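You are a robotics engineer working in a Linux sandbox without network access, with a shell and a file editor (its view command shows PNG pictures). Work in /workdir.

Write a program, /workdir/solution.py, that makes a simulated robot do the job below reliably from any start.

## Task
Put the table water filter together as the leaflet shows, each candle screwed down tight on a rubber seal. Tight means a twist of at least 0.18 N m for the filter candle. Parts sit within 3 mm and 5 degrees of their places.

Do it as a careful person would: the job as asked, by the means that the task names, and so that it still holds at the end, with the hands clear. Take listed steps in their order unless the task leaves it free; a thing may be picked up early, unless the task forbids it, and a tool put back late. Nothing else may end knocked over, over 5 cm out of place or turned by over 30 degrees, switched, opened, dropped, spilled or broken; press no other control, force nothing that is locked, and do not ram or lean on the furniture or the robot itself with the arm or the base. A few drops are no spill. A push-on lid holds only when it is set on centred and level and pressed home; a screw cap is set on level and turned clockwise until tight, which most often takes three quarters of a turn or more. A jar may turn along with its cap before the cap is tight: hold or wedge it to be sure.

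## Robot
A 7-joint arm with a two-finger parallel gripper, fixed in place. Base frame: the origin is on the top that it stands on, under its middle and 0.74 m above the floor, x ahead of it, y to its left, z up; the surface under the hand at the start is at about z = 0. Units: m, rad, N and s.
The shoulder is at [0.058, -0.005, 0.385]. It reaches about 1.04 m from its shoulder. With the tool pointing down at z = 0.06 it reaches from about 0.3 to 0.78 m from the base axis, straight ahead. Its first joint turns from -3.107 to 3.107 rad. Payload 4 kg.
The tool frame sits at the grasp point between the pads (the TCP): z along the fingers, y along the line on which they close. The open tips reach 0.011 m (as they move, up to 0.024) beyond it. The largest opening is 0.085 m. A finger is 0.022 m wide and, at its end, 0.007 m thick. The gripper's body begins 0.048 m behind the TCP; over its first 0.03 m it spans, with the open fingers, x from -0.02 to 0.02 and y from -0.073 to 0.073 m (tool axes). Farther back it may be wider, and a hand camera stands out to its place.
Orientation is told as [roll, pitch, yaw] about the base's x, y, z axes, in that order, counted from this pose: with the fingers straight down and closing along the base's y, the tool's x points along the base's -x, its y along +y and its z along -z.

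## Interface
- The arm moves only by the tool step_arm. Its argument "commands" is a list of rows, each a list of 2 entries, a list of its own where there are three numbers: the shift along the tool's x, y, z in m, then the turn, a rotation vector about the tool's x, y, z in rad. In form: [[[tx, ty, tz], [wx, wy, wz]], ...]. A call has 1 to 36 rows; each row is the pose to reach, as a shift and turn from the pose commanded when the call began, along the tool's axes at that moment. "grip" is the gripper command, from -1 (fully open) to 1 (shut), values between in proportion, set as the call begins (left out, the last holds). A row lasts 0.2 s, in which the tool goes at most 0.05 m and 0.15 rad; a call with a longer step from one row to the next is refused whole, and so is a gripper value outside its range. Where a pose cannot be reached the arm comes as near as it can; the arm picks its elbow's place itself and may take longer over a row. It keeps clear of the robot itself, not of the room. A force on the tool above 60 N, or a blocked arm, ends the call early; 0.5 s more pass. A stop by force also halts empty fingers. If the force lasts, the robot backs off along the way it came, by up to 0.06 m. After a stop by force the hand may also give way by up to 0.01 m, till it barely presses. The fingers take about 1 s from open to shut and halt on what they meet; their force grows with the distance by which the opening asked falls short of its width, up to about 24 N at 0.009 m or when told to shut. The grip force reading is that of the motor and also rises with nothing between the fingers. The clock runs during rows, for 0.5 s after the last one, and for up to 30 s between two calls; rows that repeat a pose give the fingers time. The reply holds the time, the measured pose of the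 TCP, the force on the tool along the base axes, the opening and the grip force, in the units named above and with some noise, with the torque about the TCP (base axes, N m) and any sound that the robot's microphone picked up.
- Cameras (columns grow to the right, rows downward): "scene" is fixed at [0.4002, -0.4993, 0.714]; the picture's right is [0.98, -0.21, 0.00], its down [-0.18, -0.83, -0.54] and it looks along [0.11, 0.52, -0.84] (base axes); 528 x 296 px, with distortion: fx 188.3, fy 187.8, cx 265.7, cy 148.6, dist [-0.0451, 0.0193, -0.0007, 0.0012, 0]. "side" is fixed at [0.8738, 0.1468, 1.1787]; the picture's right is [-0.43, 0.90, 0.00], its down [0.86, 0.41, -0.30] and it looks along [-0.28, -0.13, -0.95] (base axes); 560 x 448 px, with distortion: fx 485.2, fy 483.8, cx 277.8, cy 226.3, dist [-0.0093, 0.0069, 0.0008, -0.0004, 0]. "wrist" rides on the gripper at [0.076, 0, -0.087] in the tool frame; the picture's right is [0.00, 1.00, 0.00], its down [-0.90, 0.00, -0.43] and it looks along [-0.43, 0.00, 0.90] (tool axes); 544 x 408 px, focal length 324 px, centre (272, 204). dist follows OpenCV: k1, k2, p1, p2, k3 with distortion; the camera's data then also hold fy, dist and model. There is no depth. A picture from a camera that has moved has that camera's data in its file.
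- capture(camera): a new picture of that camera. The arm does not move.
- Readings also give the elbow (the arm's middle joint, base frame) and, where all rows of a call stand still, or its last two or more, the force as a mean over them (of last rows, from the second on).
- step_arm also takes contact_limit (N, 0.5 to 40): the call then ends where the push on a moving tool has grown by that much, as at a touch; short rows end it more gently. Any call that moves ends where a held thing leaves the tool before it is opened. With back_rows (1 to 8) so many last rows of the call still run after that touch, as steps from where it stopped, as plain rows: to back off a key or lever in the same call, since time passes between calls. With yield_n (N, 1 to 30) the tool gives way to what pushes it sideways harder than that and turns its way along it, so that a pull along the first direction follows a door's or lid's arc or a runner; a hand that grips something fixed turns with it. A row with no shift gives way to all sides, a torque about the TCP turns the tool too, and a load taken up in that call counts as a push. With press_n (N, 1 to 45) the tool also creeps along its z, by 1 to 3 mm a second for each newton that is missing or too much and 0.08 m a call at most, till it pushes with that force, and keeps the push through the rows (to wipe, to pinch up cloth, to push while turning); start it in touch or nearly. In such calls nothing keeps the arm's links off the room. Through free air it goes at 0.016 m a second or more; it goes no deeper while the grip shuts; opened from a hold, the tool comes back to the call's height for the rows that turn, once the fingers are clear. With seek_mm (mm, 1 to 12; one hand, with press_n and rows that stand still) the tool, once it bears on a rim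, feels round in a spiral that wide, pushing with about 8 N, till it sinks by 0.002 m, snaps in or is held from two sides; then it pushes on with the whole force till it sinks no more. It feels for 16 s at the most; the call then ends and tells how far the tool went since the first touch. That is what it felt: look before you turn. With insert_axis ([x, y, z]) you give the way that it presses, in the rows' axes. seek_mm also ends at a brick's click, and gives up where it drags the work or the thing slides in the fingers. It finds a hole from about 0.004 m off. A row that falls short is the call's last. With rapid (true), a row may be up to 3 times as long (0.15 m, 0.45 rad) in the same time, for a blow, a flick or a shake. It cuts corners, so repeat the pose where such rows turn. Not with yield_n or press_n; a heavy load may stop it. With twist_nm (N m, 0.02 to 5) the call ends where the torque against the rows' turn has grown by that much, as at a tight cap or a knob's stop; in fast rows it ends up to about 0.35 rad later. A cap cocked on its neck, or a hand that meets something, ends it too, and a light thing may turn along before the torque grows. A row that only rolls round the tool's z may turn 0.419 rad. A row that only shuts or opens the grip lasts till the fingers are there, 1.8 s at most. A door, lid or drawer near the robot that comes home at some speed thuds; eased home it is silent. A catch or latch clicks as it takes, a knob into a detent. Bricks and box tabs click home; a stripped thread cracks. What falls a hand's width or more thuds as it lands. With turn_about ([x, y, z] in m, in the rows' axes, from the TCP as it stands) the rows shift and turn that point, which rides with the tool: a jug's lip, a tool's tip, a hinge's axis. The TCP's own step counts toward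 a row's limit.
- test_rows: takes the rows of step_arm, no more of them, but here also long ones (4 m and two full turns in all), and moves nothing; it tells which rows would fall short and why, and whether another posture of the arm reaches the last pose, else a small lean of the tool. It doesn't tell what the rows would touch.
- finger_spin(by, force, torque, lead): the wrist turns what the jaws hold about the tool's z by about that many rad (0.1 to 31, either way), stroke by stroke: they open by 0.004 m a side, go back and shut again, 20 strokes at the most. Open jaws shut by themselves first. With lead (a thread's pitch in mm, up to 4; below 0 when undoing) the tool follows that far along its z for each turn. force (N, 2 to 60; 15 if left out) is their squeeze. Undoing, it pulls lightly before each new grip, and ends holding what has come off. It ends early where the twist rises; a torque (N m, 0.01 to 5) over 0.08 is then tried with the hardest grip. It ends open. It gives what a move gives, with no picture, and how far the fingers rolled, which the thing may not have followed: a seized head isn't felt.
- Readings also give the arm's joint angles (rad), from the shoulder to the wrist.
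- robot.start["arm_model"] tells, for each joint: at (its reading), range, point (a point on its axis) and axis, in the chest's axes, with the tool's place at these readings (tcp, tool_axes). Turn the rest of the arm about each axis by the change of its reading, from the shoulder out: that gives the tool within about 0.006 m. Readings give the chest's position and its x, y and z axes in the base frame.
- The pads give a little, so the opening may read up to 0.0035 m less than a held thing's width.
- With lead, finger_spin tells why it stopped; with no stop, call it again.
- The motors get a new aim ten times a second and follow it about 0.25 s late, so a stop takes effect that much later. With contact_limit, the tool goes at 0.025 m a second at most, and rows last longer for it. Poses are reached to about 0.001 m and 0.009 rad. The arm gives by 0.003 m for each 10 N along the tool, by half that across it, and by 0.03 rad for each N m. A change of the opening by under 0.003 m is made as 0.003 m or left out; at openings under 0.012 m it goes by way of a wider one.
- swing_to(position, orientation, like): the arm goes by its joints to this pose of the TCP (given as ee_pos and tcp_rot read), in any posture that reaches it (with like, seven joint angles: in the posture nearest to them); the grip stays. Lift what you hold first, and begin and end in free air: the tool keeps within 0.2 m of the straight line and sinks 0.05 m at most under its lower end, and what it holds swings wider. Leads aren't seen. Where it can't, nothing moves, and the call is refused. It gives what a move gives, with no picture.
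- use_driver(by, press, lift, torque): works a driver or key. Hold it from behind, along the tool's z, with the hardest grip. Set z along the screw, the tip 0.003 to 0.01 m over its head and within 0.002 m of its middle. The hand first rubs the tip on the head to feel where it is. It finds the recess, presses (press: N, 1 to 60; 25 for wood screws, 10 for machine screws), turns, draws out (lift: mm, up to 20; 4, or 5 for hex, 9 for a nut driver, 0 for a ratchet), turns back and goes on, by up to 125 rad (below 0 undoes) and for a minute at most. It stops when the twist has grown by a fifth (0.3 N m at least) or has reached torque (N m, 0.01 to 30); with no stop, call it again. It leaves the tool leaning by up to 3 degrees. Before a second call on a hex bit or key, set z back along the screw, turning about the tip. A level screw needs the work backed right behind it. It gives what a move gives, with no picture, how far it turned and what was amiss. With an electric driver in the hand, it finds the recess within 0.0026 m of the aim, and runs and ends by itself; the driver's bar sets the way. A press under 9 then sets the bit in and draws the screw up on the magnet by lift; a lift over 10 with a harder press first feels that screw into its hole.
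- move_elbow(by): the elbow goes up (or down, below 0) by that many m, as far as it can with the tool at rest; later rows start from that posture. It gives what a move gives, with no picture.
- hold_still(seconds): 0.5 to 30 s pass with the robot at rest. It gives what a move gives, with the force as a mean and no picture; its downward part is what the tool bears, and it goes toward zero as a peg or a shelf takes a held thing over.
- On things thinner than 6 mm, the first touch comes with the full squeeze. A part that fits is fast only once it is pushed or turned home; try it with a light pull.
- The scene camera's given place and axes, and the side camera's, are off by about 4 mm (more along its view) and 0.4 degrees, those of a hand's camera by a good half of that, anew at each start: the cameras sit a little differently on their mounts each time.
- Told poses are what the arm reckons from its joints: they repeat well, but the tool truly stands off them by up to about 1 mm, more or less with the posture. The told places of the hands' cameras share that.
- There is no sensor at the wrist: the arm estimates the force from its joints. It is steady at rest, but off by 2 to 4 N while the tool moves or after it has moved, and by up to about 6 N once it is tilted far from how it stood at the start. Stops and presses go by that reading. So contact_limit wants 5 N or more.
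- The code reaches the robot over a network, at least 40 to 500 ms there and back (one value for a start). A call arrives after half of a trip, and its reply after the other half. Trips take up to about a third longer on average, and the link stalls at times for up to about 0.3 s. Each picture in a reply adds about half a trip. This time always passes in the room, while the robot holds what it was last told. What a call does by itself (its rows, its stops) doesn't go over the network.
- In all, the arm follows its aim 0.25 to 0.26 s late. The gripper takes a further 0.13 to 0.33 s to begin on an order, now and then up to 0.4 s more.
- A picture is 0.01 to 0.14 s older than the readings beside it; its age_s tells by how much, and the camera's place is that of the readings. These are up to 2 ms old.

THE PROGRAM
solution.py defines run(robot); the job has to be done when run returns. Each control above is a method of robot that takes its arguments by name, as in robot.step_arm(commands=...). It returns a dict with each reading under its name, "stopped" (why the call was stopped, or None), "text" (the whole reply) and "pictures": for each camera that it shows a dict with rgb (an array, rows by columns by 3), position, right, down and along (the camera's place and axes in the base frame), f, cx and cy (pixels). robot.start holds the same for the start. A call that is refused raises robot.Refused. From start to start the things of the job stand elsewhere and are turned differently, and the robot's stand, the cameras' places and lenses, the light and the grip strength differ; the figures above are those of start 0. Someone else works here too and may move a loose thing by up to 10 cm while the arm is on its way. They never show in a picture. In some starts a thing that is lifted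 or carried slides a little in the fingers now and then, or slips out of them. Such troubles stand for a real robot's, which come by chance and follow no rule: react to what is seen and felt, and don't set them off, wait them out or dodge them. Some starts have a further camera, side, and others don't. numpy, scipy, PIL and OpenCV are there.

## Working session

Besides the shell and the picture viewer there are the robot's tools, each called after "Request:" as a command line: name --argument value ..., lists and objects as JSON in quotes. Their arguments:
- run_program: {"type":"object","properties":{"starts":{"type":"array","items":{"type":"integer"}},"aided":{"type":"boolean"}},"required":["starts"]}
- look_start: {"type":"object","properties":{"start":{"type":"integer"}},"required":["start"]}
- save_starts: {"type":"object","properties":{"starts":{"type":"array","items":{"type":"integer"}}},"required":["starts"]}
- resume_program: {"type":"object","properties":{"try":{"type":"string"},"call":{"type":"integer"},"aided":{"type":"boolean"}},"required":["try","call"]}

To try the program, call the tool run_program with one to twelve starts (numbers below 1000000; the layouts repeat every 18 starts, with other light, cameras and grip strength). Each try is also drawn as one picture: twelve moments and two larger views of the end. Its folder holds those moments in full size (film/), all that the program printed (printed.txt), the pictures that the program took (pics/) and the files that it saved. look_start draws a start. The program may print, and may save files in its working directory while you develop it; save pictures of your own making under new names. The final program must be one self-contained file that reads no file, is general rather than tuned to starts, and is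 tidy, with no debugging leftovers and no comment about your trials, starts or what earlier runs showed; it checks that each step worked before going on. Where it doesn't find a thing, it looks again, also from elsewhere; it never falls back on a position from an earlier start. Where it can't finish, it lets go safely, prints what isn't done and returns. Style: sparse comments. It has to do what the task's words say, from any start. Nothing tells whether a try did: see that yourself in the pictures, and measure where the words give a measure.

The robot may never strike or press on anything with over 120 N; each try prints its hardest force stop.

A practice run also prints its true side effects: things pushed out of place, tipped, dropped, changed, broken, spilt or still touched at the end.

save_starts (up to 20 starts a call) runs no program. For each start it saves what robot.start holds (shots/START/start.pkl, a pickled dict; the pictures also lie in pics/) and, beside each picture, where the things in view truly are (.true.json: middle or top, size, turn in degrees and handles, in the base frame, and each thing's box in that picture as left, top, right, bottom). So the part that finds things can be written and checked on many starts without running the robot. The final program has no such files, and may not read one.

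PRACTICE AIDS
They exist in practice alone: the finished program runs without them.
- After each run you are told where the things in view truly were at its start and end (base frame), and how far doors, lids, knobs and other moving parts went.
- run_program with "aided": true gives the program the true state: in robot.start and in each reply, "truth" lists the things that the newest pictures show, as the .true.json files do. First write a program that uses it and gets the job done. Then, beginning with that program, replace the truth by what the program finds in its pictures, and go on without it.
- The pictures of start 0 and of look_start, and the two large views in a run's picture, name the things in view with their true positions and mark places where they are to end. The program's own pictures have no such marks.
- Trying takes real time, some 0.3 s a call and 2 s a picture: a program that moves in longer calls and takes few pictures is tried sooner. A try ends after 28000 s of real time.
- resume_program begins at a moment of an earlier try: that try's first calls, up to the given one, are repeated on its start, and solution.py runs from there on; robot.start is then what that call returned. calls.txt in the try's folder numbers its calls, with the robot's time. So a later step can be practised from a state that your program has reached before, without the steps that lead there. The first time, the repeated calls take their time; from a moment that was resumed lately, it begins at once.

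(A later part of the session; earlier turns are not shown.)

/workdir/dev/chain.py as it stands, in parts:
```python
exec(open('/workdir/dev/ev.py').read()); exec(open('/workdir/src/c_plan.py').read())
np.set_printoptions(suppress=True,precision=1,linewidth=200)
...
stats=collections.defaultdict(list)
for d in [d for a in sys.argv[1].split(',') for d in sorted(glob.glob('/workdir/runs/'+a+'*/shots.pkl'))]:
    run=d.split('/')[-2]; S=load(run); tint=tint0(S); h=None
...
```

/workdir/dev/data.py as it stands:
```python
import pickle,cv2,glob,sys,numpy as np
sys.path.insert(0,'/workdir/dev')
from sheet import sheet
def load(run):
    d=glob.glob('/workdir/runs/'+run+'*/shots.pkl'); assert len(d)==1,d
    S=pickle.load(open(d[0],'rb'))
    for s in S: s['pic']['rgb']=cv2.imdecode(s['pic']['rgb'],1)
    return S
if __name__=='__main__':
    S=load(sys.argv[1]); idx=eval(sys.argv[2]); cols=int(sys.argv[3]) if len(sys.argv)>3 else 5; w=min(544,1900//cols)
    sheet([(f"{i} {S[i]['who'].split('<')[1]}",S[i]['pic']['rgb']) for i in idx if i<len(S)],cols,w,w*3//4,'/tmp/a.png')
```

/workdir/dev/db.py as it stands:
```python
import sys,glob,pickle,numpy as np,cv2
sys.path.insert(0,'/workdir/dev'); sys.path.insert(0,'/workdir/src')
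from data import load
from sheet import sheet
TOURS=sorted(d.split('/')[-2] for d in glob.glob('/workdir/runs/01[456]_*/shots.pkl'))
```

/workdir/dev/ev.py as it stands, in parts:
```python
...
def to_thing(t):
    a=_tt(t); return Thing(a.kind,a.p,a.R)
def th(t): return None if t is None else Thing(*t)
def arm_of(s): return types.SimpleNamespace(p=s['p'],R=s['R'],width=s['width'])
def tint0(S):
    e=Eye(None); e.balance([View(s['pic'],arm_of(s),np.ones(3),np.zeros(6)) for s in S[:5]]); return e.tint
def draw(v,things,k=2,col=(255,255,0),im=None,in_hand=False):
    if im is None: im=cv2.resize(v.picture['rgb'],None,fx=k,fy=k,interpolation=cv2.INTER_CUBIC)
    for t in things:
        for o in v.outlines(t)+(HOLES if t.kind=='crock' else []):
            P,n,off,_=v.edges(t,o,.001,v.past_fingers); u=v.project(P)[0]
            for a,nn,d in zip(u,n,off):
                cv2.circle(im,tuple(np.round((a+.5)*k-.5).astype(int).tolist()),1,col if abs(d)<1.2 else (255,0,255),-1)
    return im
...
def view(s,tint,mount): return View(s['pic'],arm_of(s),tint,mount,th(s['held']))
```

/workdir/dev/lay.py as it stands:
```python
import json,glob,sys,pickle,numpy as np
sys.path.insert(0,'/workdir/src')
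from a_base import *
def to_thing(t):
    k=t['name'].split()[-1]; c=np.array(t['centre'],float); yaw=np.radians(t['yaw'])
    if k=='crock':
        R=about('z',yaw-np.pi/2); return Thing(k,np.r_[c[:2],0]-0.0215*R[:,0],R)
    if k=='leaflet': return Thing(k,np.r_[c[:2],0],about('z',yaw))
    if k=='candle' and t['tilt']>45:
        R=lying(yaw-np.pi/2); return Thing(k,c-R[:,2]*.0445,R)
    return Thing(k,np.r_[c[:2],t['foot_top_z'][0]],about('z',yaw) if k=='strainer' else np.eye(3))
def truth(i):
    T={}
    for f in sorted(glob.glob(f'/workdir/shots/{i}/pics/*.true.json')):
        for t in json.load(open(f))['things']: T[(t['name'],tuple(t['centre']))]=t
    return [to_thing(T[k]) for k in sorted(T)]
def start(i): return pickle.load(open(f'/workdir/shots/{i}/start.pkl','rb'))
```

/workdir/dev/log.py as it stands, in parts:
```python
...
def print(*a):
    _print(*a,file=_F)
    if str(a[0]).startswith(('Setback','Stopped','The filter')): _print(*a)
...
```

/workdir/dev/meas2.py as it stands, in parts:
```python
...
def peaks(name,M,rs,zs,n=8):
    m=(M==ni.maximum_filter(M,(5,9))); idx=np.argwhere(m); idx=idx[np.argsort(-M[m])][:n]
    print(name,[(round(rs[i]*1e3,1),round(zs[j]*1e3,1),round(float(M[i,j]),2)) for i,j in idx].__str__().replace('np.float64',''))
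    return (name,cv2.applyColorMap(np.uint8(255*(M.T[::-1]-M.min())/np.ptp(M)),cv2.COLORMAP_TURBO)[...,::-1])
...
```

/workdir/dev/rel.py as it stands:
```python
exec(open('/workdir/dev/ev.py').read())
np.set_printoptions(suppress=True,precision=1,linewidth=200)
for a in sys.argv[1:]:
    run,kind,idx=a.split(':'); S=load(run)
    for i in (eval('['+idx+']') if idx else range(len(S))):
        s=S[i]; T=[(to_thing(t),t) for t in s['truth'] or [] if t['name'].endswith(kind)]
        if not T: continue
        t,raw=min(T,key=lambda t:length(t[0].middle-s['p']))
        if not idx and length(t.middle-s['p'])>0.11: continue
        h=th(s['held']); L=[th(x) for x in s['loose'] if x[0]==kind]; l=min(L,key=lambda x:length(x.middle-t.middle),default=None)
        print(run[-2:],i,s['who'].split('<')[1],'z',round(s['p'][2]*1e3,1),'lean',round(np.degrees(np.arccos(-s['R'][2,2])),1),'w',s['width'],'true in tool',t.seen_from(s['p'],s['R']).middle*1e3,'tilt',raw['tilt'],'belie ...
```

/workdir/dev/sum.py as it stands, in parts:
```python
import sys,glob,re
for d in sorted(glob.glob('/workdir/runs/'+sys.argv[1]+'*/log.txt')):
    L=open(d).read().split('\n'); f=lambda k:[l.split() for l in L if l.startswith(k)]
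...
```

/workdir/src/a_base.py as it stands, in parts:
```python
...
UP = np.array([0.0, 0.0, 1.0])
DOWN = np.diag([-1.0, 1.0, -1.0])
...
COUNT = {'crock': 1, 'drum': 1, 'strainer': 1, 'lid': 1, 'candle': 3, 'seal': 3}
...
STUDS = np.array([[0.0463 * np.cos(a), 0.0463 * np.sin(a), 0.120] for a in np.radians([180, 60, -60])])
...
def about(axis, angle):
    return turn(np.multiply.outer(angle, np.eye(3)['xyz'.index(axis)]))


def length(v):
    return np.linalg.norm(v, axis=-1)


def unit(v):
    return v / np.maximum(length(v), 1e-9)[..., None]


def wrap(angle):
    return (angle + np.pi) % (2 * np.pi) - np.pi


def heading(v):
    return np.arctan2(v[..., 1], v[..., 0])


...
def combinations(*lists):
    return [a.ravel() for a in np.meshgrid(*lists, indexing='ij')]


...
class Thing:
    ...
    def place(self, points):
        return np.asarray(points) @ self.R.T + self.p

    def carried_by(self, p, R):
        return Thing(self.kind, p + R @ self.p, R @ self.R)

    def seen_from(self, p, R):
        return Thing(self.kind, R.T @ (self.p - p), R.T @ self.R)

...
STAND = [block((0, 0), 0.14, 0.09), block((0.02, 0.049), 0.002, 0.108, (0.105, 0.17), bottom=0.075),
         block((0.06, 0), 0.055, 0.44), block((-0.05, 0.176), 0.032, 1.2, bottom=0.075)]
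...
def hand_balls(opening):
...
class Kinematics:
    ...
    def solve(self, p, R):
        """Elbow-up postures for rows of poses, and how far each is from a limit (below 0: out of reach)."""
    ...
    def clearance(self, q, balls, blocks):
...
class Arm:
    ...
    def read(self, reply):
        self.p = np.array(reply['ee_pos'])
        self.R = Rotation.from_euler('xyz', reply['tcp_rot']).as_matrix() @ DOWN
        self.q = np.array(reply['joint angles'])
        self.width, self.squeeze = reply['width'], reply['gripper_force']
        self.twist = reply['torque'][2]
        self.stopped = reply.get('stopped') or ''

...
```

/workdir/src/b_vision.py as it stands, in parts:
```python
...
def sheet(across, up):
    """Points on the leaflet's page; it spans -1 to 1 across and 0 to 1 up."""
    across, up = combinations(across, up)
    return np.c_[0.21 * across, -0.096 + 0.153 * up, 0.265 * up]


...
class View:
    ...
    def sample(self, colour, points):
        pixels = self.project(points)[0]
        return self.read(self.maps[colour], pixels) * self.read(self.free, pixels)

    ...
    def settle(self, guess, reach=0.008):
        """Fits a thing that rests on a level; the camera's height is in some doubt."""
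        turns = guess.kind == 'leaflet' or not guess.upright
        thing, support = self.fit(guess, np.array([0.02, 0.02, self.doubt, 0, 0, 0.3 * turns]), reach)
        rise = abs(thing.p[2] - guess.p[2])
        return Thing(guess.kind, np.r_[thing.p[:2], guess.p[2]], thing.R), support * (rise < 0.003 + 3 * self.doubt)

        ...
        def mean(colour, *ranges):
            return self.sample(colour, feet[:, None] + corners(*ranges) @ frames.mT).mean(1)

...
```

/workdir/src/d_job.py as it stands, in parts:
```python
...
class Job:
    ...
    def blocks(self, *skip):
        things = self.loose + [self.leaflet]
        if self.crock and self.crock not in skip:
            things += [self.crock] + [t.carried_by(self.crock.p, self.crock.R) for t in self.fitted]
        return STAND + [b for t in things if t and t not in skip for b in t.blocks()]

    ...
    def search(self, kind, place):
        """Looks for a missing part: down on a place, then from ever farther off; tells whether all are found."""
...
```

```bash
cd /workdir; cat > dev/landerr.py <<'E'
exec(open('/workdir/dev/ev.py').read())
import glob,re
np.set_printoptions(suppress=True,precision=1,linewidth=200)
kind=sys.argv[2]
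for d in [d for a in sys.argv[1].split(',') for d in sorted(glob.glob('/workdir/runs/'+a+'*/shots.pkl'))]:
    run=d.split('/')[-2]; S=pickle.load(open(d,'rb')); L=open(d.replace('shots.pkl','log.txt')).read().split('\n')
    for j,l in enumerate(L):
        if not l.startswith('landed '+kind): continue
        i=int([x for x in L[:j] if ' picture ' in x][-1].split()[2]); s=S[i]
        pe=np.array(re.search(r'p\[(.*?)\]',L[j-1]).group(1).split(),float); F=re.search(r'F\[(.*?)\]',L[j-1]).group(1); w=re.search(r' w([\d.]+) g([\d.]+)',L[j-1]).groups()
        h=th(s['held']).carried_by(s['p'],s['R']); c=th(s['crock']); n=sum(f[0]==kind for f in s['fitted']); seat=c.place(STUDS[n] if COUNT[kind]>1 else np.zeros(3))
        if not s['truth']: continue
        t=min([to_thing(t) for t in s['truth'] if t['name'].endswith(kind)],key=lambda t:length(t.middle-h.middle))
        # true seat from the first later sighting of the fitted part
        ts=[to_thing(x).middle for z in S[i:] if sum(f[0]==kind for f in z['fitted'])>n and z['held'] is None for x in z['truth'] or [] if x['name'].endswith(kind) and length((to_thing(x).middle-seat)[:2])<.01][:1]
        hx=unit(np.cross(UP,s['R'][:,1])); ax=np.c_[hx,s['R'][:,1],-UP]
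        print(run[-2:],i,'foot',round(float(l.split()[2])*1e3,1),'lean',round(np.degrees(np.arccos(-s['R'][2,2]))),'held err',(h.middle-t.middle)@ax*1e3,'track',((h.middle+pe-s['p']-seat)@ax*1e3)[:2],'true off',ts and ((t.middle+pe-s['p']-ts[0])@ax*1e3)[:2],'F',F,w)
E
python3 dev/landerr.py 018 seal
```

```text
19 14 foot 113.5 lean 0 held err [-0.  -0.4 -0.7] track [0.8 0. ] true off [-0.2  0.5] F 0.2 0.8 -0.1 ('0.0317', '15.0')
19 22 foot 114.9 lean 0 held err [ 0.8  0.3 -0.1] track [ 0.7 -0.4] true off [-1.3 -0.2] F 0.7 1.0 1.2 ('0.0312', '13.4')
19 42 foot 116.2 lean 0 held err [-0.3  0.3 -0.6] track [ 0.5 -0.4] true off [-0.1 -0.5] F 1.3 -0.7 0.5 ('0.0317', '11.4')
21 14 foot 116.7 lean 1 held err [ 1.1  0.9 -0.7] track [ 0.6 -0.3] true off [-0.7 -0.3] F 1.9 -0.3 -0.4 ('0.0317', '13.8')
21 16 foot 117.6 lean 0 held err [ 1.6  0.5 -1.1] track [ 0.3 -0.2] true off [-1.7 -0. ] F 1.6 0.2 -3.3 ('0.032', '14.5')
21 25 foot 116.3 lean 0 held err [ 1.5  0.2 -0.5] track [0.9 0. ] true off [-0.9  0.5] F 2.0 -1.1 -3.7 ('0.0313', '12.7')
21 36 foot 116.4 lean 0 held err [0.1 1.  0.7] track [0.4 0.1] true off [ 0.9 -0.4] F 0.1 0.5 -1.7 ('0.0313', '12.2')
21 44 foot 114.1 lean 19 held err [ 1.5  1.  -0.1] track [ 0.7 -0.3] true off [-1.1 -0.9] F 1.3 1.5 -3.5 ('0.0317', '14.2')
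22 14 foot 114.2 lean 0 held err [-0.8 -0.4 -0.3] track [ 1. -0.] true off [0.4 0.4] F 2.2 -1.5 -3.5 ('0.0316', '15.4')
22 22 foot 114.3 lean 10 held err [0.5 0.7 0.2] track [1.4 0.2] true off [ 0.4 -0.3] F 1.2 -0.4 -0.4 ('0.0313', '13.5')
22 30 foot 117.6 lean 10 held err [ 0.3  0.7 -0.8] track [0.6 0.4] true off [-0.9  0.6] F 1.4 -2.3 -0.1 ('0.0295', '8.7')
22 32 foot 116.0 lean 10 held err [ 0.1  0.1 -0.8] track [ 0.8 -0.1] true off [-0.7  0.3] F 1.7 -1.4 -1.2 ('0.0316', '15.6')
24 14 foot 117.3 lean 0 held err [ 0.1 -0.9 -0.7] track [ 0.3 -0.3] true off [-0.6  0.6] F 0.4 -1.2 -2.0 ('0.0302', '5.3')
24 16 foot 118.7 lean 0 held err [ 0.6 -0.5 -3. ] track [-0.1  0.6] true off [-1.6  1.1] F -0.1 -2.0 -1.0 ('0.0317', '6.8')
24 28 foot 117.3 lean 0 held err [-0.1 -1.1  0.1] track [ 0.6 -0.2] true off [-0.1  0.8] F -0.3 -1.3 -2.3 ('0.0317', '6.4')
24 30 foot 115.4 lean 0 held err [ 0.6 -0.5 -2.3] track [1.1 0.4] true off [-0.4  0.9] F 0.8 -0.6 -3.8 ('0.0317', '8.9')
24 38 foot 112.5 lean 0 held err [ 0.7 -1.  -0.6] track [ 0.3 -0.3] true off [-0.7  0.1] F 0.3 -0.9 -3.7 ('0.0313', '7.8')
24 46 foot 117.3 lean 10 held err [ 0.7 -0.8 -0.9] track [0.9 0.1] true off [-0.6  1. ] F 0.5 -2.1 -0.2 ('0.0299', '4.9')
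24 48 foot 115.1 lean 10 held err [ 1.2 -0.  -1.4] track [ 1.2 -0. ] true off [-0.8  0.4] F 0.7 -1.5 -3.8 ('0.0313', '7.2')
25 14 foot 114.7 lean 0 held err [ 1.   0.2 -0.9] track [ 0.4 -0.4] true off [-0.7 -0.7] F 0.8 -0.7 -1.6 ('0.0316', '13.6')
25 27 foot 113.3 lean 0 held err [ 0.9 -0.8 -0.2] track [ 0.9 -0.1] true off [0.6 0.3] F 0.9 0.7 -4.6 ('0.0316', '13.8')
25 35 foot 114.5 lean 0 held err [ 1.5 -0.  -0.8] track [ 1.1 -0. ] true off [-0.4  0.4] F 0.5 -0.9 -1.3 ('0.0312', '11.4')
27 14 foot 115.8 lean 0 held err [-0.3 -0.1  0. ] track [ 0.8 -0.1] true off [0.2 0.4] F 1.0 2.5 -2.1 ('0.0315', '9.8')
27 22 foot 115.8 lean 10 held err [ 0.5 -0.1 -0.9] track [0.6 0.4] true off [-1.   0.4] F 0.8 0.9 -3.2 ('0.0315', '10.2')
27 30 foot 113.0 lean 20 held err [-0.1 -0.  -0.4] track [ 1.9 -0. ] true off [ 1.5 -0.4] F 1.5 1.3 -0.6 ('0.0312', '9.7')
28 14 foot 115.6 lean 0 held err [-0.2 -0.5 -0. ] track [ 0.5 -0.6] true off [-0.2 -0.3] F 2.3 0.4 -2.3 ('0.0317', '10.9')
28 22 foot 112.2 lean 0 held err [ 0.4  0.3 -0.2] track [-0.  -0.1] true off [-1.9  0.1] F 0.4 1.4 -1.6 ('0.0319', '11.3')
28 30 foot 115.2 lean 10 held err [ 1.  -0.1 -1.3] track [ 1.  -0.2] true off [-0.6  0.1] F 0.8 -0.3 0.8 ('0.0317', '10.8')
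```

```bash
cd /workdir; for s in 22 28 21; do grep -B3 "oddly" runs/018_start$s/log.txt | grep picture | tail -2; done; python3 dev/chain.py 018_start2 | grep -v " seal " | cut -c1-110; tail -16 runs/018_start23/log.txt | cut -c1-170 | head -7
```

```text
321 picture 83 look<check_hold<pick
355 picture 90 look<check_hold<pick
366 picture 103 look<check_hold<pick
369 picture 104 look<check_hold<land
21 103 lid in hand truly False fit False 0.02
21 104 lid in hand truly False fit False 0.05
21 105 lid in hand truly False fit False 0.15
22 83 drum in hand truly True fit False 0.39
24 149 candle set_down err [-0.5  0.2  0.3] tilt err 2.1 88 0.57
24 168 drum land err [ 0.3 -0.2 -5.8] tilt err -0.3 3 0.83
25 77 candle pick err [ 0.3 -0.7  0.3] tilt err -3.0 92 0.99
25 78 candle set_down err [ 0.5 -0.4 -0.1] tilt err -2.6 3 1.0
27 245 drum pick err [ 0.6  0.4 -2.3] tilt err -0.2 1 0.7
28 72 candle set_down err [0.5 0.4 0.5] tilt err 2.6 88 1.0
28 90 drum in hand truly True fit False 0.39
28 91 drum land err [ 0.1  0.7 -3.5] tilt err 0.4 1 0.84
28 104 lid pick err [-0.2  0.1 -7.4] tilt err 0.7 4 0.99
seal 73 mean [ 0.8   0.07 -0.84 -0.08  0.96] sd [0.63 0.5  0.77 0.68 0.06] min support 0.8
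candle 104 mean [-0.05  0.04 -0.5   0.09  0.95] sd [0.59 0.49 0.67 0.91 0.07] min support 0.57
drum 13 mean [ 0.33  0.14 -1.73  0.07  0.75] sd [0.3  0.33 1.41 0.24 0.11] min support 0.56
strainer 17 mean [ 0.11  0.13 -0.3   0.24  0.97] sd [0.42 0.42 0.42 0.13 0.05] min support 0.87
lid 15 mean [ 0.32  0.19 -0.85  0.19  0.98] sd [0.38 0.44 1.85 0.46 0.03] min support 0.94
 32 t65/63 swing_to<swing<travel n0 p[0.5072 -0.0958 0.2801] q[-0.2 0.47 0.02 1.67 -0.01 1.0 -2.14] F[-0.1 -0.6 0.0] Tz-0.03 w0.0853 g0.0 
 33 picture 14 look<calibrate<insist
Setback: no clear way for the arm
 34 t66/64 swing_to<swing<travel n0 p[0.5072 -0.0958 0.2801] q[-0.2 0.47 0.02 1.67 -0.01 1.0 -2.14] F[-0.1 -0.6 0.1] Tz-0.04 w0.0853 g0.1 
 35 picture 15 look<calibrate<insist
Setback: no clear way for the arm
 36 t67/65 swing_to<swing<travel n0 p[0.5073 -0.0958 0.2801] q[-0.2 0.47 0.02 1.67 -0.01 1.0 -2.14] F[-0.1 -0.6 0.0] Tz-0.03 w0.0853 g0.1 
```

```bash
cd /workdir; grep -E "picture|Setback|bottom" runs/018_start24/log.txt | sed -n '/Setback: the candle is not/,/could not be taken/p' | awk '/picture/{printf "%s:%s ", $3, substr($4,6,8); next}{print}' | cut -c1-400; echo; echo 27; grep -E "picture|Setback|bottom" runs/018_start27/log.txt | sed -n '34,80p' | awk '/picture/{printf "%s:%s ", $3, substr($4,6,8); next}{print}' | cut -c1-400
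```

```text
Setback: the candle is not in the hand
57:approach 58:approach 59:approach bottom candle 0.15384615384615385 [-5.9 -3.3  0. ]
60:views<se 61:approach 62:approach 63:approach bottom candle 0.18181818181818182 [-5.7 -2.8  0. ]
64:views<se 65:approach 66:approach 67:approach bottom candle 0.8490566037735849 [-3.9 -3.5  0. ]
68:views<se 69:approach 70:approach 71:approach bottom candle 0.15384615384615385 [-6.1 -3.3  0. ]
72:views<se 73:approach 74:approach 75:approach bottom candle 0.2727272727272727 [-8.6 -3.2  0. ]
76:views<se 77:approach 78:approach 79:approach bottom candle 0.7931034482758621 [-6.  -1.8  0. ]
80:views<se 81:approach 82:approach 83:approach bottom candle 0.2 [-5.9 -3.2  0. ]
84:views<se 85:approach 86:approach 87:approach bottom candle 0.23076923076923078 [-6.1 -3.   0. ]
88:views<se 89:approach 90:approach 91:approach bottom candle 0.2222222222222222 [-5.5 -3.   0. ]
92:views<se 93:approach 94:approach 95:approach bottom candle 0.75 [-4.9 -2.7  0. ]
96:views<se Setback: the candle could not be taken up

27
30:check_ho 31:looks_at 32:looks_at 33:approach 34:approach 35:approach bottom candle 0.6422018348623854 [-6.6 -3.4  0. ]
36:views<se 37:approach 38:approach 39:approach bottom candle 0.5 [-7.7 -3.1  0. ]
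40:views<se 41:approach 42:approach 43:approach bottom candle 0.7090909090909091 [-5.1 -3.3  0. ]
44:views<se 45:approach 46:approach 47:approach bottom candle 0.7837837837837838 [-4.4 -4.2  0. ]
48:views<se 49:approach 50:approach 51:approach bottom candle 0.6936936936936937 [-4.8 -2.6  0. ]
52:views<se 53:approach 54:approach 55:approach bottom candle 0.6146788990825688 [-5.7 -3.7  0. ]
56:views<se 57:approach 58:approach 59:approach bottom candle 0.7181818181818181 [-4.3 -3.6  0. ]
60:views<se 61:approach 62:approach 63:approach bottom candle 0.6697247706422018 [-5.  -3.7  0. ]
64:views<se 65:approach 66:approach 67:approach bottom candle 0.5 [-7.5 -3.2  0. ]
```

```bash
cd /workdir; cat > dev/shw.py <<'E'
exec(open('/workdir/dev/ev.py').read())
ims=[]
for a in sys.argv[2:]:
    run,idx=a.split(':'); S=load(run); tint=tint0(S)
    for i in eval('['+idx+']'):
        s=S[i]; v=View(s['pic'],arm_of(s),tint,s['mount'],th(s['held'])); h=th(s['held'])
        T=[h.carried_by(s['p'],s['R'])] if h else [min([th(x) for x in s['loose']],key=lambda t:length(t.middle-s['p']))]
        ims.append((f"{run[-2:]} {i} {s['who'].split('<')[1]}",draw(v,T,1)))
c=int(sys.argv[1]); w=min(544,1900//c); __import__('sheet').sheet(ims,c,w,w*3//4,'/tmp/a.png')
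E
python3 dev/shw.py 4 018_start24:57,58,59,168 018_start27:33,34,35 018_start22:83 018_start28:90,104 018_start21:103,106; python3 dev/rel.py 018_start24:candle:57,58,59 018_start27:candle:33,34,35
```

```text
24 57 approach z 173.5 lean 46.1 w 0.0659 true in tool [ 66.2  -2.4 150.6] tilt 90 belief [ 66.9  -0.8 150.4]
24 58 approach z 87.1 lean 46.5 w 0.0659 true in tool [29.1  0.4 63.9] tilt 90 belief [30.4  1.2 62.8]
24 59 approach z 33.5 lean 46.0 w 0.0659 true in tool [ 6.7 -1.1  8.1] tilt 90 belief [ 7.5 -0.3  7.6]
27 33 approach z 165.7 lean 45.0 w 0.0663 true in tool [ 59.4   0.5 142.5] tilt 90 belief [ 59.7   0.6 142.1]
27 34 approach z 80.7 lean 45.0 w 0.0663 true in tool [24.4  0.8 57.2] tilt 90 belief [24.9  0.2 56.7]
27 35 approach z 25.9 lean 45.0 w 0.0663 true in tool [0.9 0.1 3.2] tilt 90 belief [ 1.7 -0.6  2.4]
```

View /tmp/a.png

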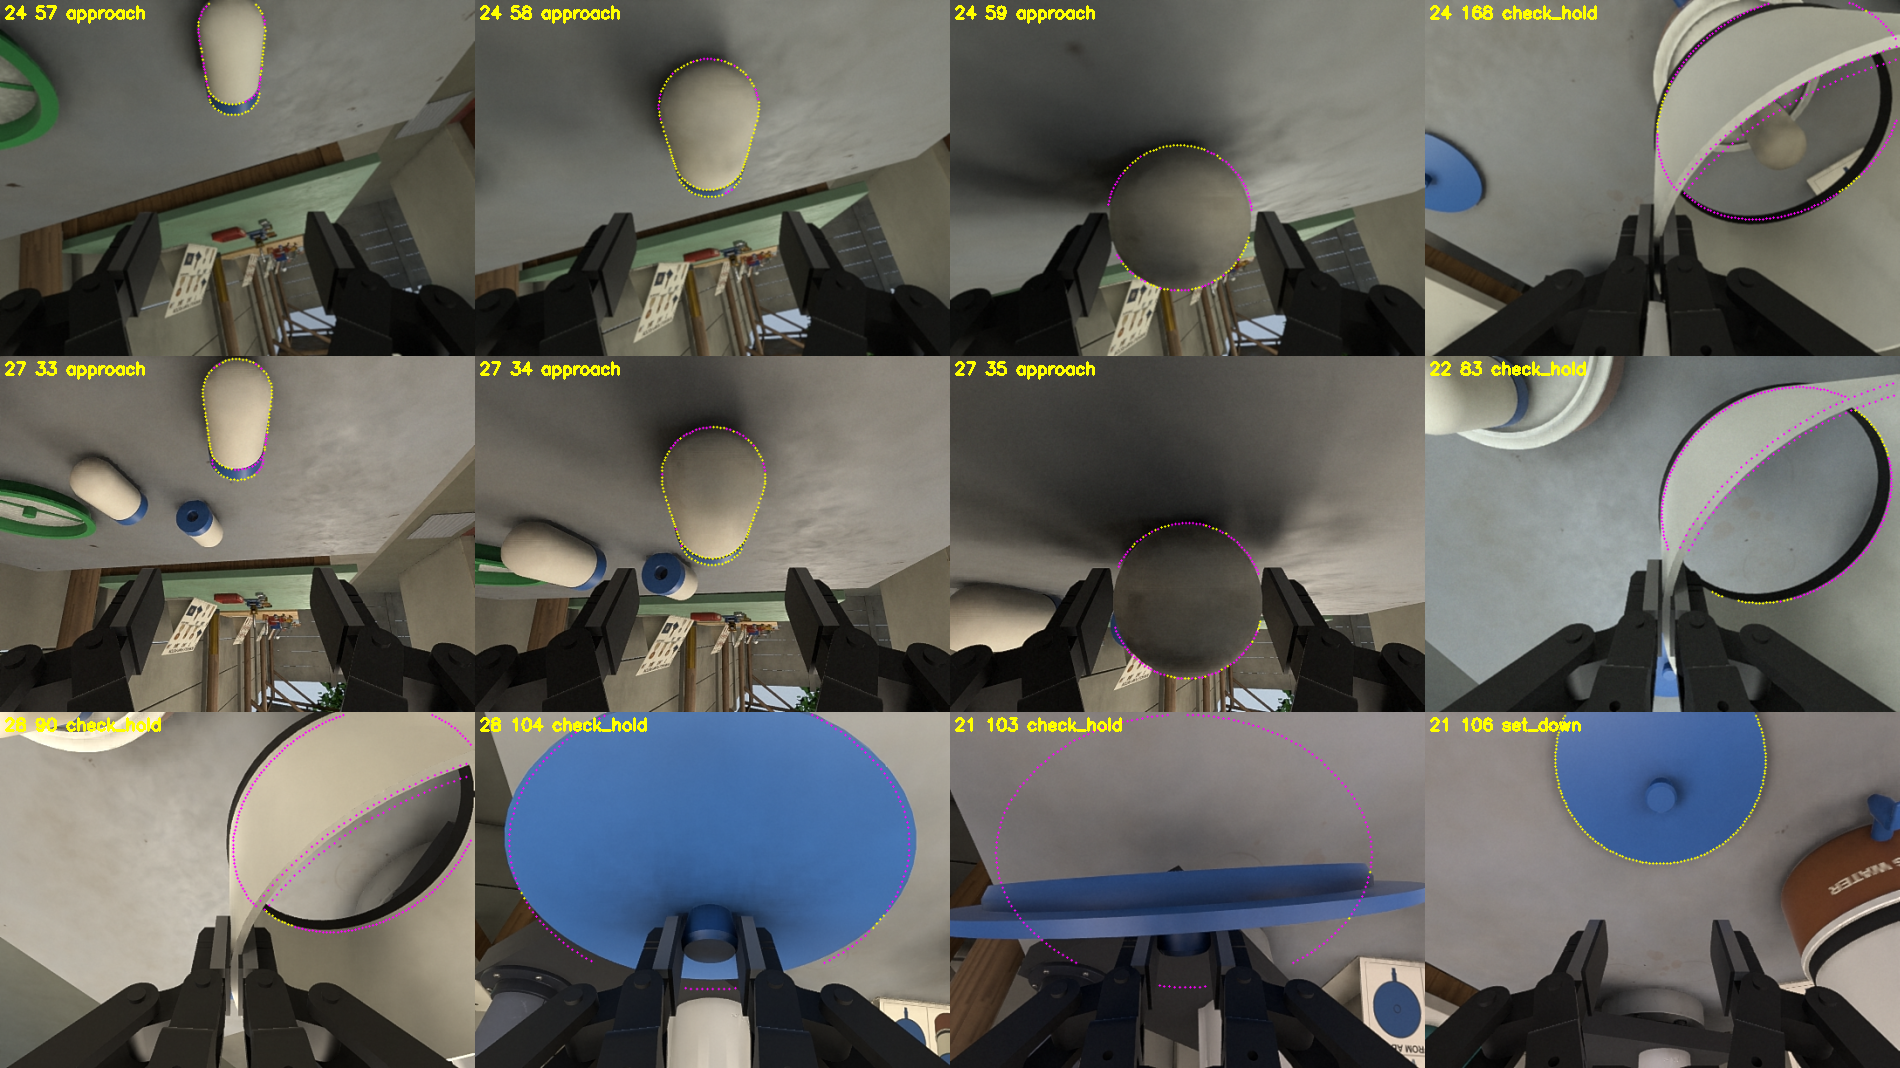

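```bash
cd /workdir; ls shots | tr '\n' ' '; cat > /tmp/r.py <<'E'
exec(open('/workdir/dev/ev.py').read()); exec(open('/workdir/src/c_plan.py').read())
np.set_printoptions(suppress=True,precision=3,linewidth=200)
S=load('018_start23'); s=S[14]
for k in ('crock','leaflet'): t=th(s[k]); print(k,t.p,np.degrees(heading(t.R[:,0])))
print([(x[0],x[1].round(3)) for x in s['loose']])
print([ (t['centre'],t['yaw']) for z in S for t in z['truth'] if 'leaf' in t['name']][:1])
st=pickle.load(open('/workdir/shots/5/start.pkl','rb')); M=Kinematics(st)
for wrist,h,x,y in [(2.1, 0.245, -0.02, 0.03), (0.7, 0.33, 0.02, -0.05), (-0.7, 0.245, -0.02, -0.03), (-2.1, 0.28, 0.0, 0.04)]:
    c=th(s['crock']).p; R=about('z', heading(c - M.shoulder) + np.pi + wrist) @ DOWN; p=np.r_[c[:2],h]+R@[x,y,0]
    q,sl=M.solve(p[None],R[None]); print(p,sl,[M.clearance(q,hand_balls(.085),[b]).round(3) for b in th(s['leaflet']).blocks()+STAND])
E
python3 /tmp/r.py; python3 dev/data.py 018_start23 "range(16)" 6
```

```text
0 1 10 11 12 13 14 15 16 17 2 3 4 5 6 7 8 9 crock [ 0.536 -0.125  0.   ] 45.00840481726374
leaflet [0.085 0.438 0.   ] -135.09199879437753
[('seal', array([0.568, 0.239, 0.   ])), ('seal', array([0.379, 0.125, 0.   ])), ('seal', array([0.468, 0.149, 0.   ])), ('candle', array([ 0.807, -0.156,  0.023])), ('candle', array([ 0.736, -0.209,  0.023])), ('candle', array([ 0.766, -0.336,  0.023])), ('drum', array([ 0.315, -0.038,  0.   ])), ('strainer', array([ 0.662, -0.427,  0.   ])), ('lid', array([0.239, 0.233, 0.   ]))]
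[]
[ 0.57  -0.136  0.245] [0.868] [array([0.274]), array([0.274]), array([0.274]), array([0.274]), array([-0.245]), array([0.274]), array([0.274]), array([0.076]), array([0.227])]
[ 0.532 -0.071  0.33 ] [0.733] [array([0.359]), array([0.359]), array([0.359]), array([0.359]), array([-0.247]), array([0.359]), array([0.359]), array([0.081]), array([0.191])]
[ 0.549 -0.091  0.245] [0.87] [array([0.274]), array([0.274]), array([0.274]), array([0.274]), array([-0.235]), array([0.274]), array([0.274]), array([0.077]), array([0.214])]
[ 0.507 -0.096  0.28 ] [0.746] [array([0.309]), array([0.309]), array([0.309]), array([0.309]), array([-0.255]), array([0.309]), array([0.309]), array([0.08]), array([0.196])]
```

View /tmp/a.png

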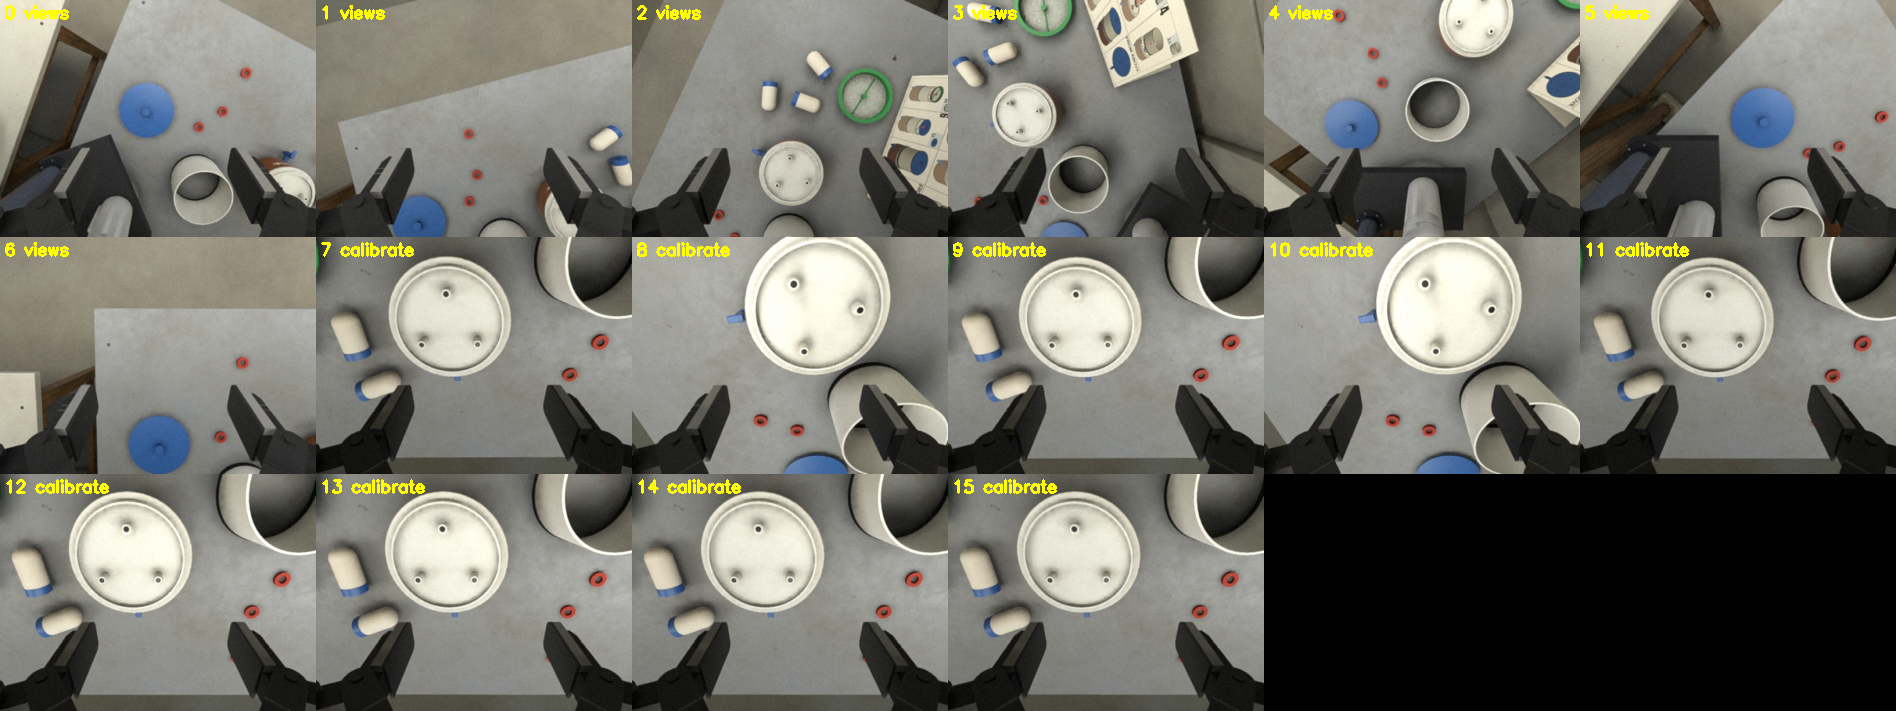

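```bash
cd /workdir; cat > dev/leaf.py <<'E'
exec(open('/workdir/dev/ev.py').read())
import glob
np.set_printoptions(suppress=True,precision=2,linewidth=200)
def cands(views):
    def paper(points):
        return sum(view.sample('paper', points) for view in views)
    x, y = combinations(np.arange(-0.4, 1.1, 0.025), np.arange(-0.9, 0.9, 0.025))
    places = np.c_[x, y, np.zeros(len(x))]
    places = places[np.argsort(-paper(places + 0.14 * UP))[:500], None, None]
    frames = about('z', np.radians(np.arange(0, 360, 7.5)))
    inside = sheet(np.linspace(-0.9, 0.9, 6), (0.08, 0.35, 0.65, 0.92))
    outside = np.vstack([sheet((-1.12, 1.12), (0.1, 0.37, 0.63, 0.9)), sheet(np.linspace(-0.9, 0.9, 6), (-0.09, 1.09))])
    score = paper(places + inside @ frames.mT).mean(-1) - np.maximum(0, paper(places + outside @ frames.mT)).mean(-1)
    best = np.unravel_index(np.argsort(-score, axis=None)[:10], score.shape)
    return [(score[i,k],)+view.settle(Thing('leaflet', places[i, 0, 0], frames[k]), 0.025) for i, k in zip(*best) for view in views]
for d in sorted(glob.glob('/workdir/runs/01[4-9]*/shots.pkl')):
    run=d.split('/')[-2]; S=load(run); tint=tint0(S); V=[View(s['pic'],arm_of(s),tint,np.zeros(6)) for s in S[:5]]
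    T=[to_thing(t) for s in S for t in s['truth'] or [] if 'leaf' in t['name']]
    C=cands(V); sc,l,sup=max(C,key=lambda c:c[2])
    print(run,'score',round(C[0][0],2),round(sc,2),'sup',round(sup,2),l.p[:2],round(np.degrees(heading(l.R[:,0]))),'err',T and (round(length(l.p-T[0].p),3),round(np.degrees(wrap(heading(l.R[:,0])-heading(T[0].R[:,0]))))),'base in leaflet frame',Thing('x',np.zeros(3)).seen_from(l.p,l.R).p[:2])
E
python3 dev/leaf.py 2>&1 | sed 's/np.float64//g' | cut -c1-150
```

```text
014_start19 score 0.83 0.83 sup 0.73 [0.36 0.24] 1 err ((0.002), 0) base in leaflet frame [-0.37 -0.23]
014_start27 score 0.63 0.44 sup 0.94 [ 0.23 -0.34] 133 err ((0.005), 0) base in leaflet frame [ 0.41 -0.06]
014_start29 score 0.79 0.79 sup 0.97 [ 0.77 -0.18] -139 err ((0.006), 0) base in leaflet frame [ 0.46 -0.64]
015_start18 score 0.52 0.52 sup 0.93 [ 0.36 -0.47] 135 err ((0.003), 0) base in leaflet frame [ 0.59 -0.08]
015_start20 score 0.72 0.54 sup 0.91 [ 0.29 -0.37] 138 err ((0.003), 0) base in leaflet frame [ 0.46 -0.07]
015_start21 score 0.68 0.49 sup 0.93 [ 0.29 -0.37] 135 err ((0.002), 0) base in leaflet frame [ 0.46 -0.05]
015_start22 score 0.53 0.53 sup 0.92 [ 0.42 -0.44] 139 err ((0.003), 0) base in leaflet frame [ 0.6  -0.05]
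015_start23 score 0.31 0.23 sup 0.49 [ 0.48 -0.49] -41 err ((0.054), -180) base in leaflet frame [-0.68  0.06]
015_start24 score 0.53 0.53 sup 0.86 [ 0.45 -0.46] 138 err ((0.006), 0) base in leaflet frame [ 0.64 -0.04]
015_start25 score 0.6 0.6 sup 0.97 [ 0.38 -0.43] 128 err ((0.004), 0) base in leaflet frame [0.58 0.03]
015_start26 score 0.43 0.43 sup 0.84 [ 0.43 -0.49] 137 err ((0.003), 1) base in leaflet frame [ 0.65 -0.06]
016_start28 score 0.17 0.17 sup 0.84 [ 0.3  -0.56] 132 err ((0.001), -1) base in leaflet frame [ 0.62 -0.15]
016_start30 score 0.51 0.51 sup 0.9 [ 0.48 -0.41] 136 err ((0.002), 0) base in leaflet frame [0.63 0.04]
016_start31 score 0.57 0.51 sup 0.92 [ 0.31 -0.41] 131 err ((0.004), 0) base in leaflet frame [ 0.51 -0.04]
016_start32 score 0.3 0.26 sup 0.71 [ 0.4  -0.54] 130 err ((0.001), 0) base in leaflet frame [ 0.67 -0.04]
016_start33 score 0.62 0.49 sup 0.93 [ 0.32 -0.4 ] 135 err ((0.001), 0) base in leaflet frame [ 0.51 -0.06]
016_start34 score 0.74 0.66 sup 0.91 [ 0.71 -0.14] 177 err ((0.003), -1) base in leaflet frame [ 0.71 -0.11]
016_start35 score 0.88 0.63 sup 0.84 [ 0.62 -0.08] 179 err ((0.002), 0) base in leaflet frame [ 0.62 -0.07]
017_start18 score 0.53 0.53 sup 0.93 [ 0.36 -0.47] 135 err ((0.003), 0) base in leaflet frame [ 0.59 -0.08]
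017_start20 score 0.72 0.54 sup 0.91 [ 0.29 -0.37] 138 err ((0.003), 0) base in leaflet frame [ 0.46 -0.08]
017_start22 score 0.51 0.51 sup 0.92 [ 0.42 -0.44] 139 err ((0.003), 0) base in leaflet frame [ 0.6  -0.05]
017_start26 score 0.43 0.43 sup 0.84 [ 0.43 -0.49] 137 err ((0.003), 1) base in leaflet frame [ 0.65 -0.06]
018_start19 score 0.85 0.85 sup 0.74 [0.36 0.24] 1 err ((0.002), 0) base in leaflet frame [-0.37 -0.23]
018_start21 score 0.66 0.64 sup 0.82 [ 0.29 -0.37] 135 err ((0.004), 0) base in leaflet frame [ 0.47 -0.05]
018_start22 score 0.52 0.52 sup 0.92 [ 0.42 -0.44] 139 err ((0.003), 0) base in leaflet frame [ 0.6  -0.05]
018_start23 score 0.32 0.25 sup 0.44 [ 0.48 -0.49] -41 err [] base in leaflet frame [-0.68  0.06]
018_start24 score 0.53 0.53 sup 0.85 [ 0.45 -0.46] 138 err ((0.006), 0) base in leaflet frame [ 0.64 -0.04]
018_start25 score 0.58 0.58 sup 0.96 [ 0.38 -0.43] 128 err ((0.004), 0) base in leaflet frame [0.58 0.03]
018_start27 score 0.63 0.44 sup 0.95 [ 0.23 -0.34] 133 err ((0.005), 0) base in leaflet frame [ 0.41 -0.06]
018_start28 score 0.19 0.19 sup 0.84 [ 0.31 -0.56] 133 err ((0.001), 0) base in leaflet frame [ 0.62 -0.15]
```

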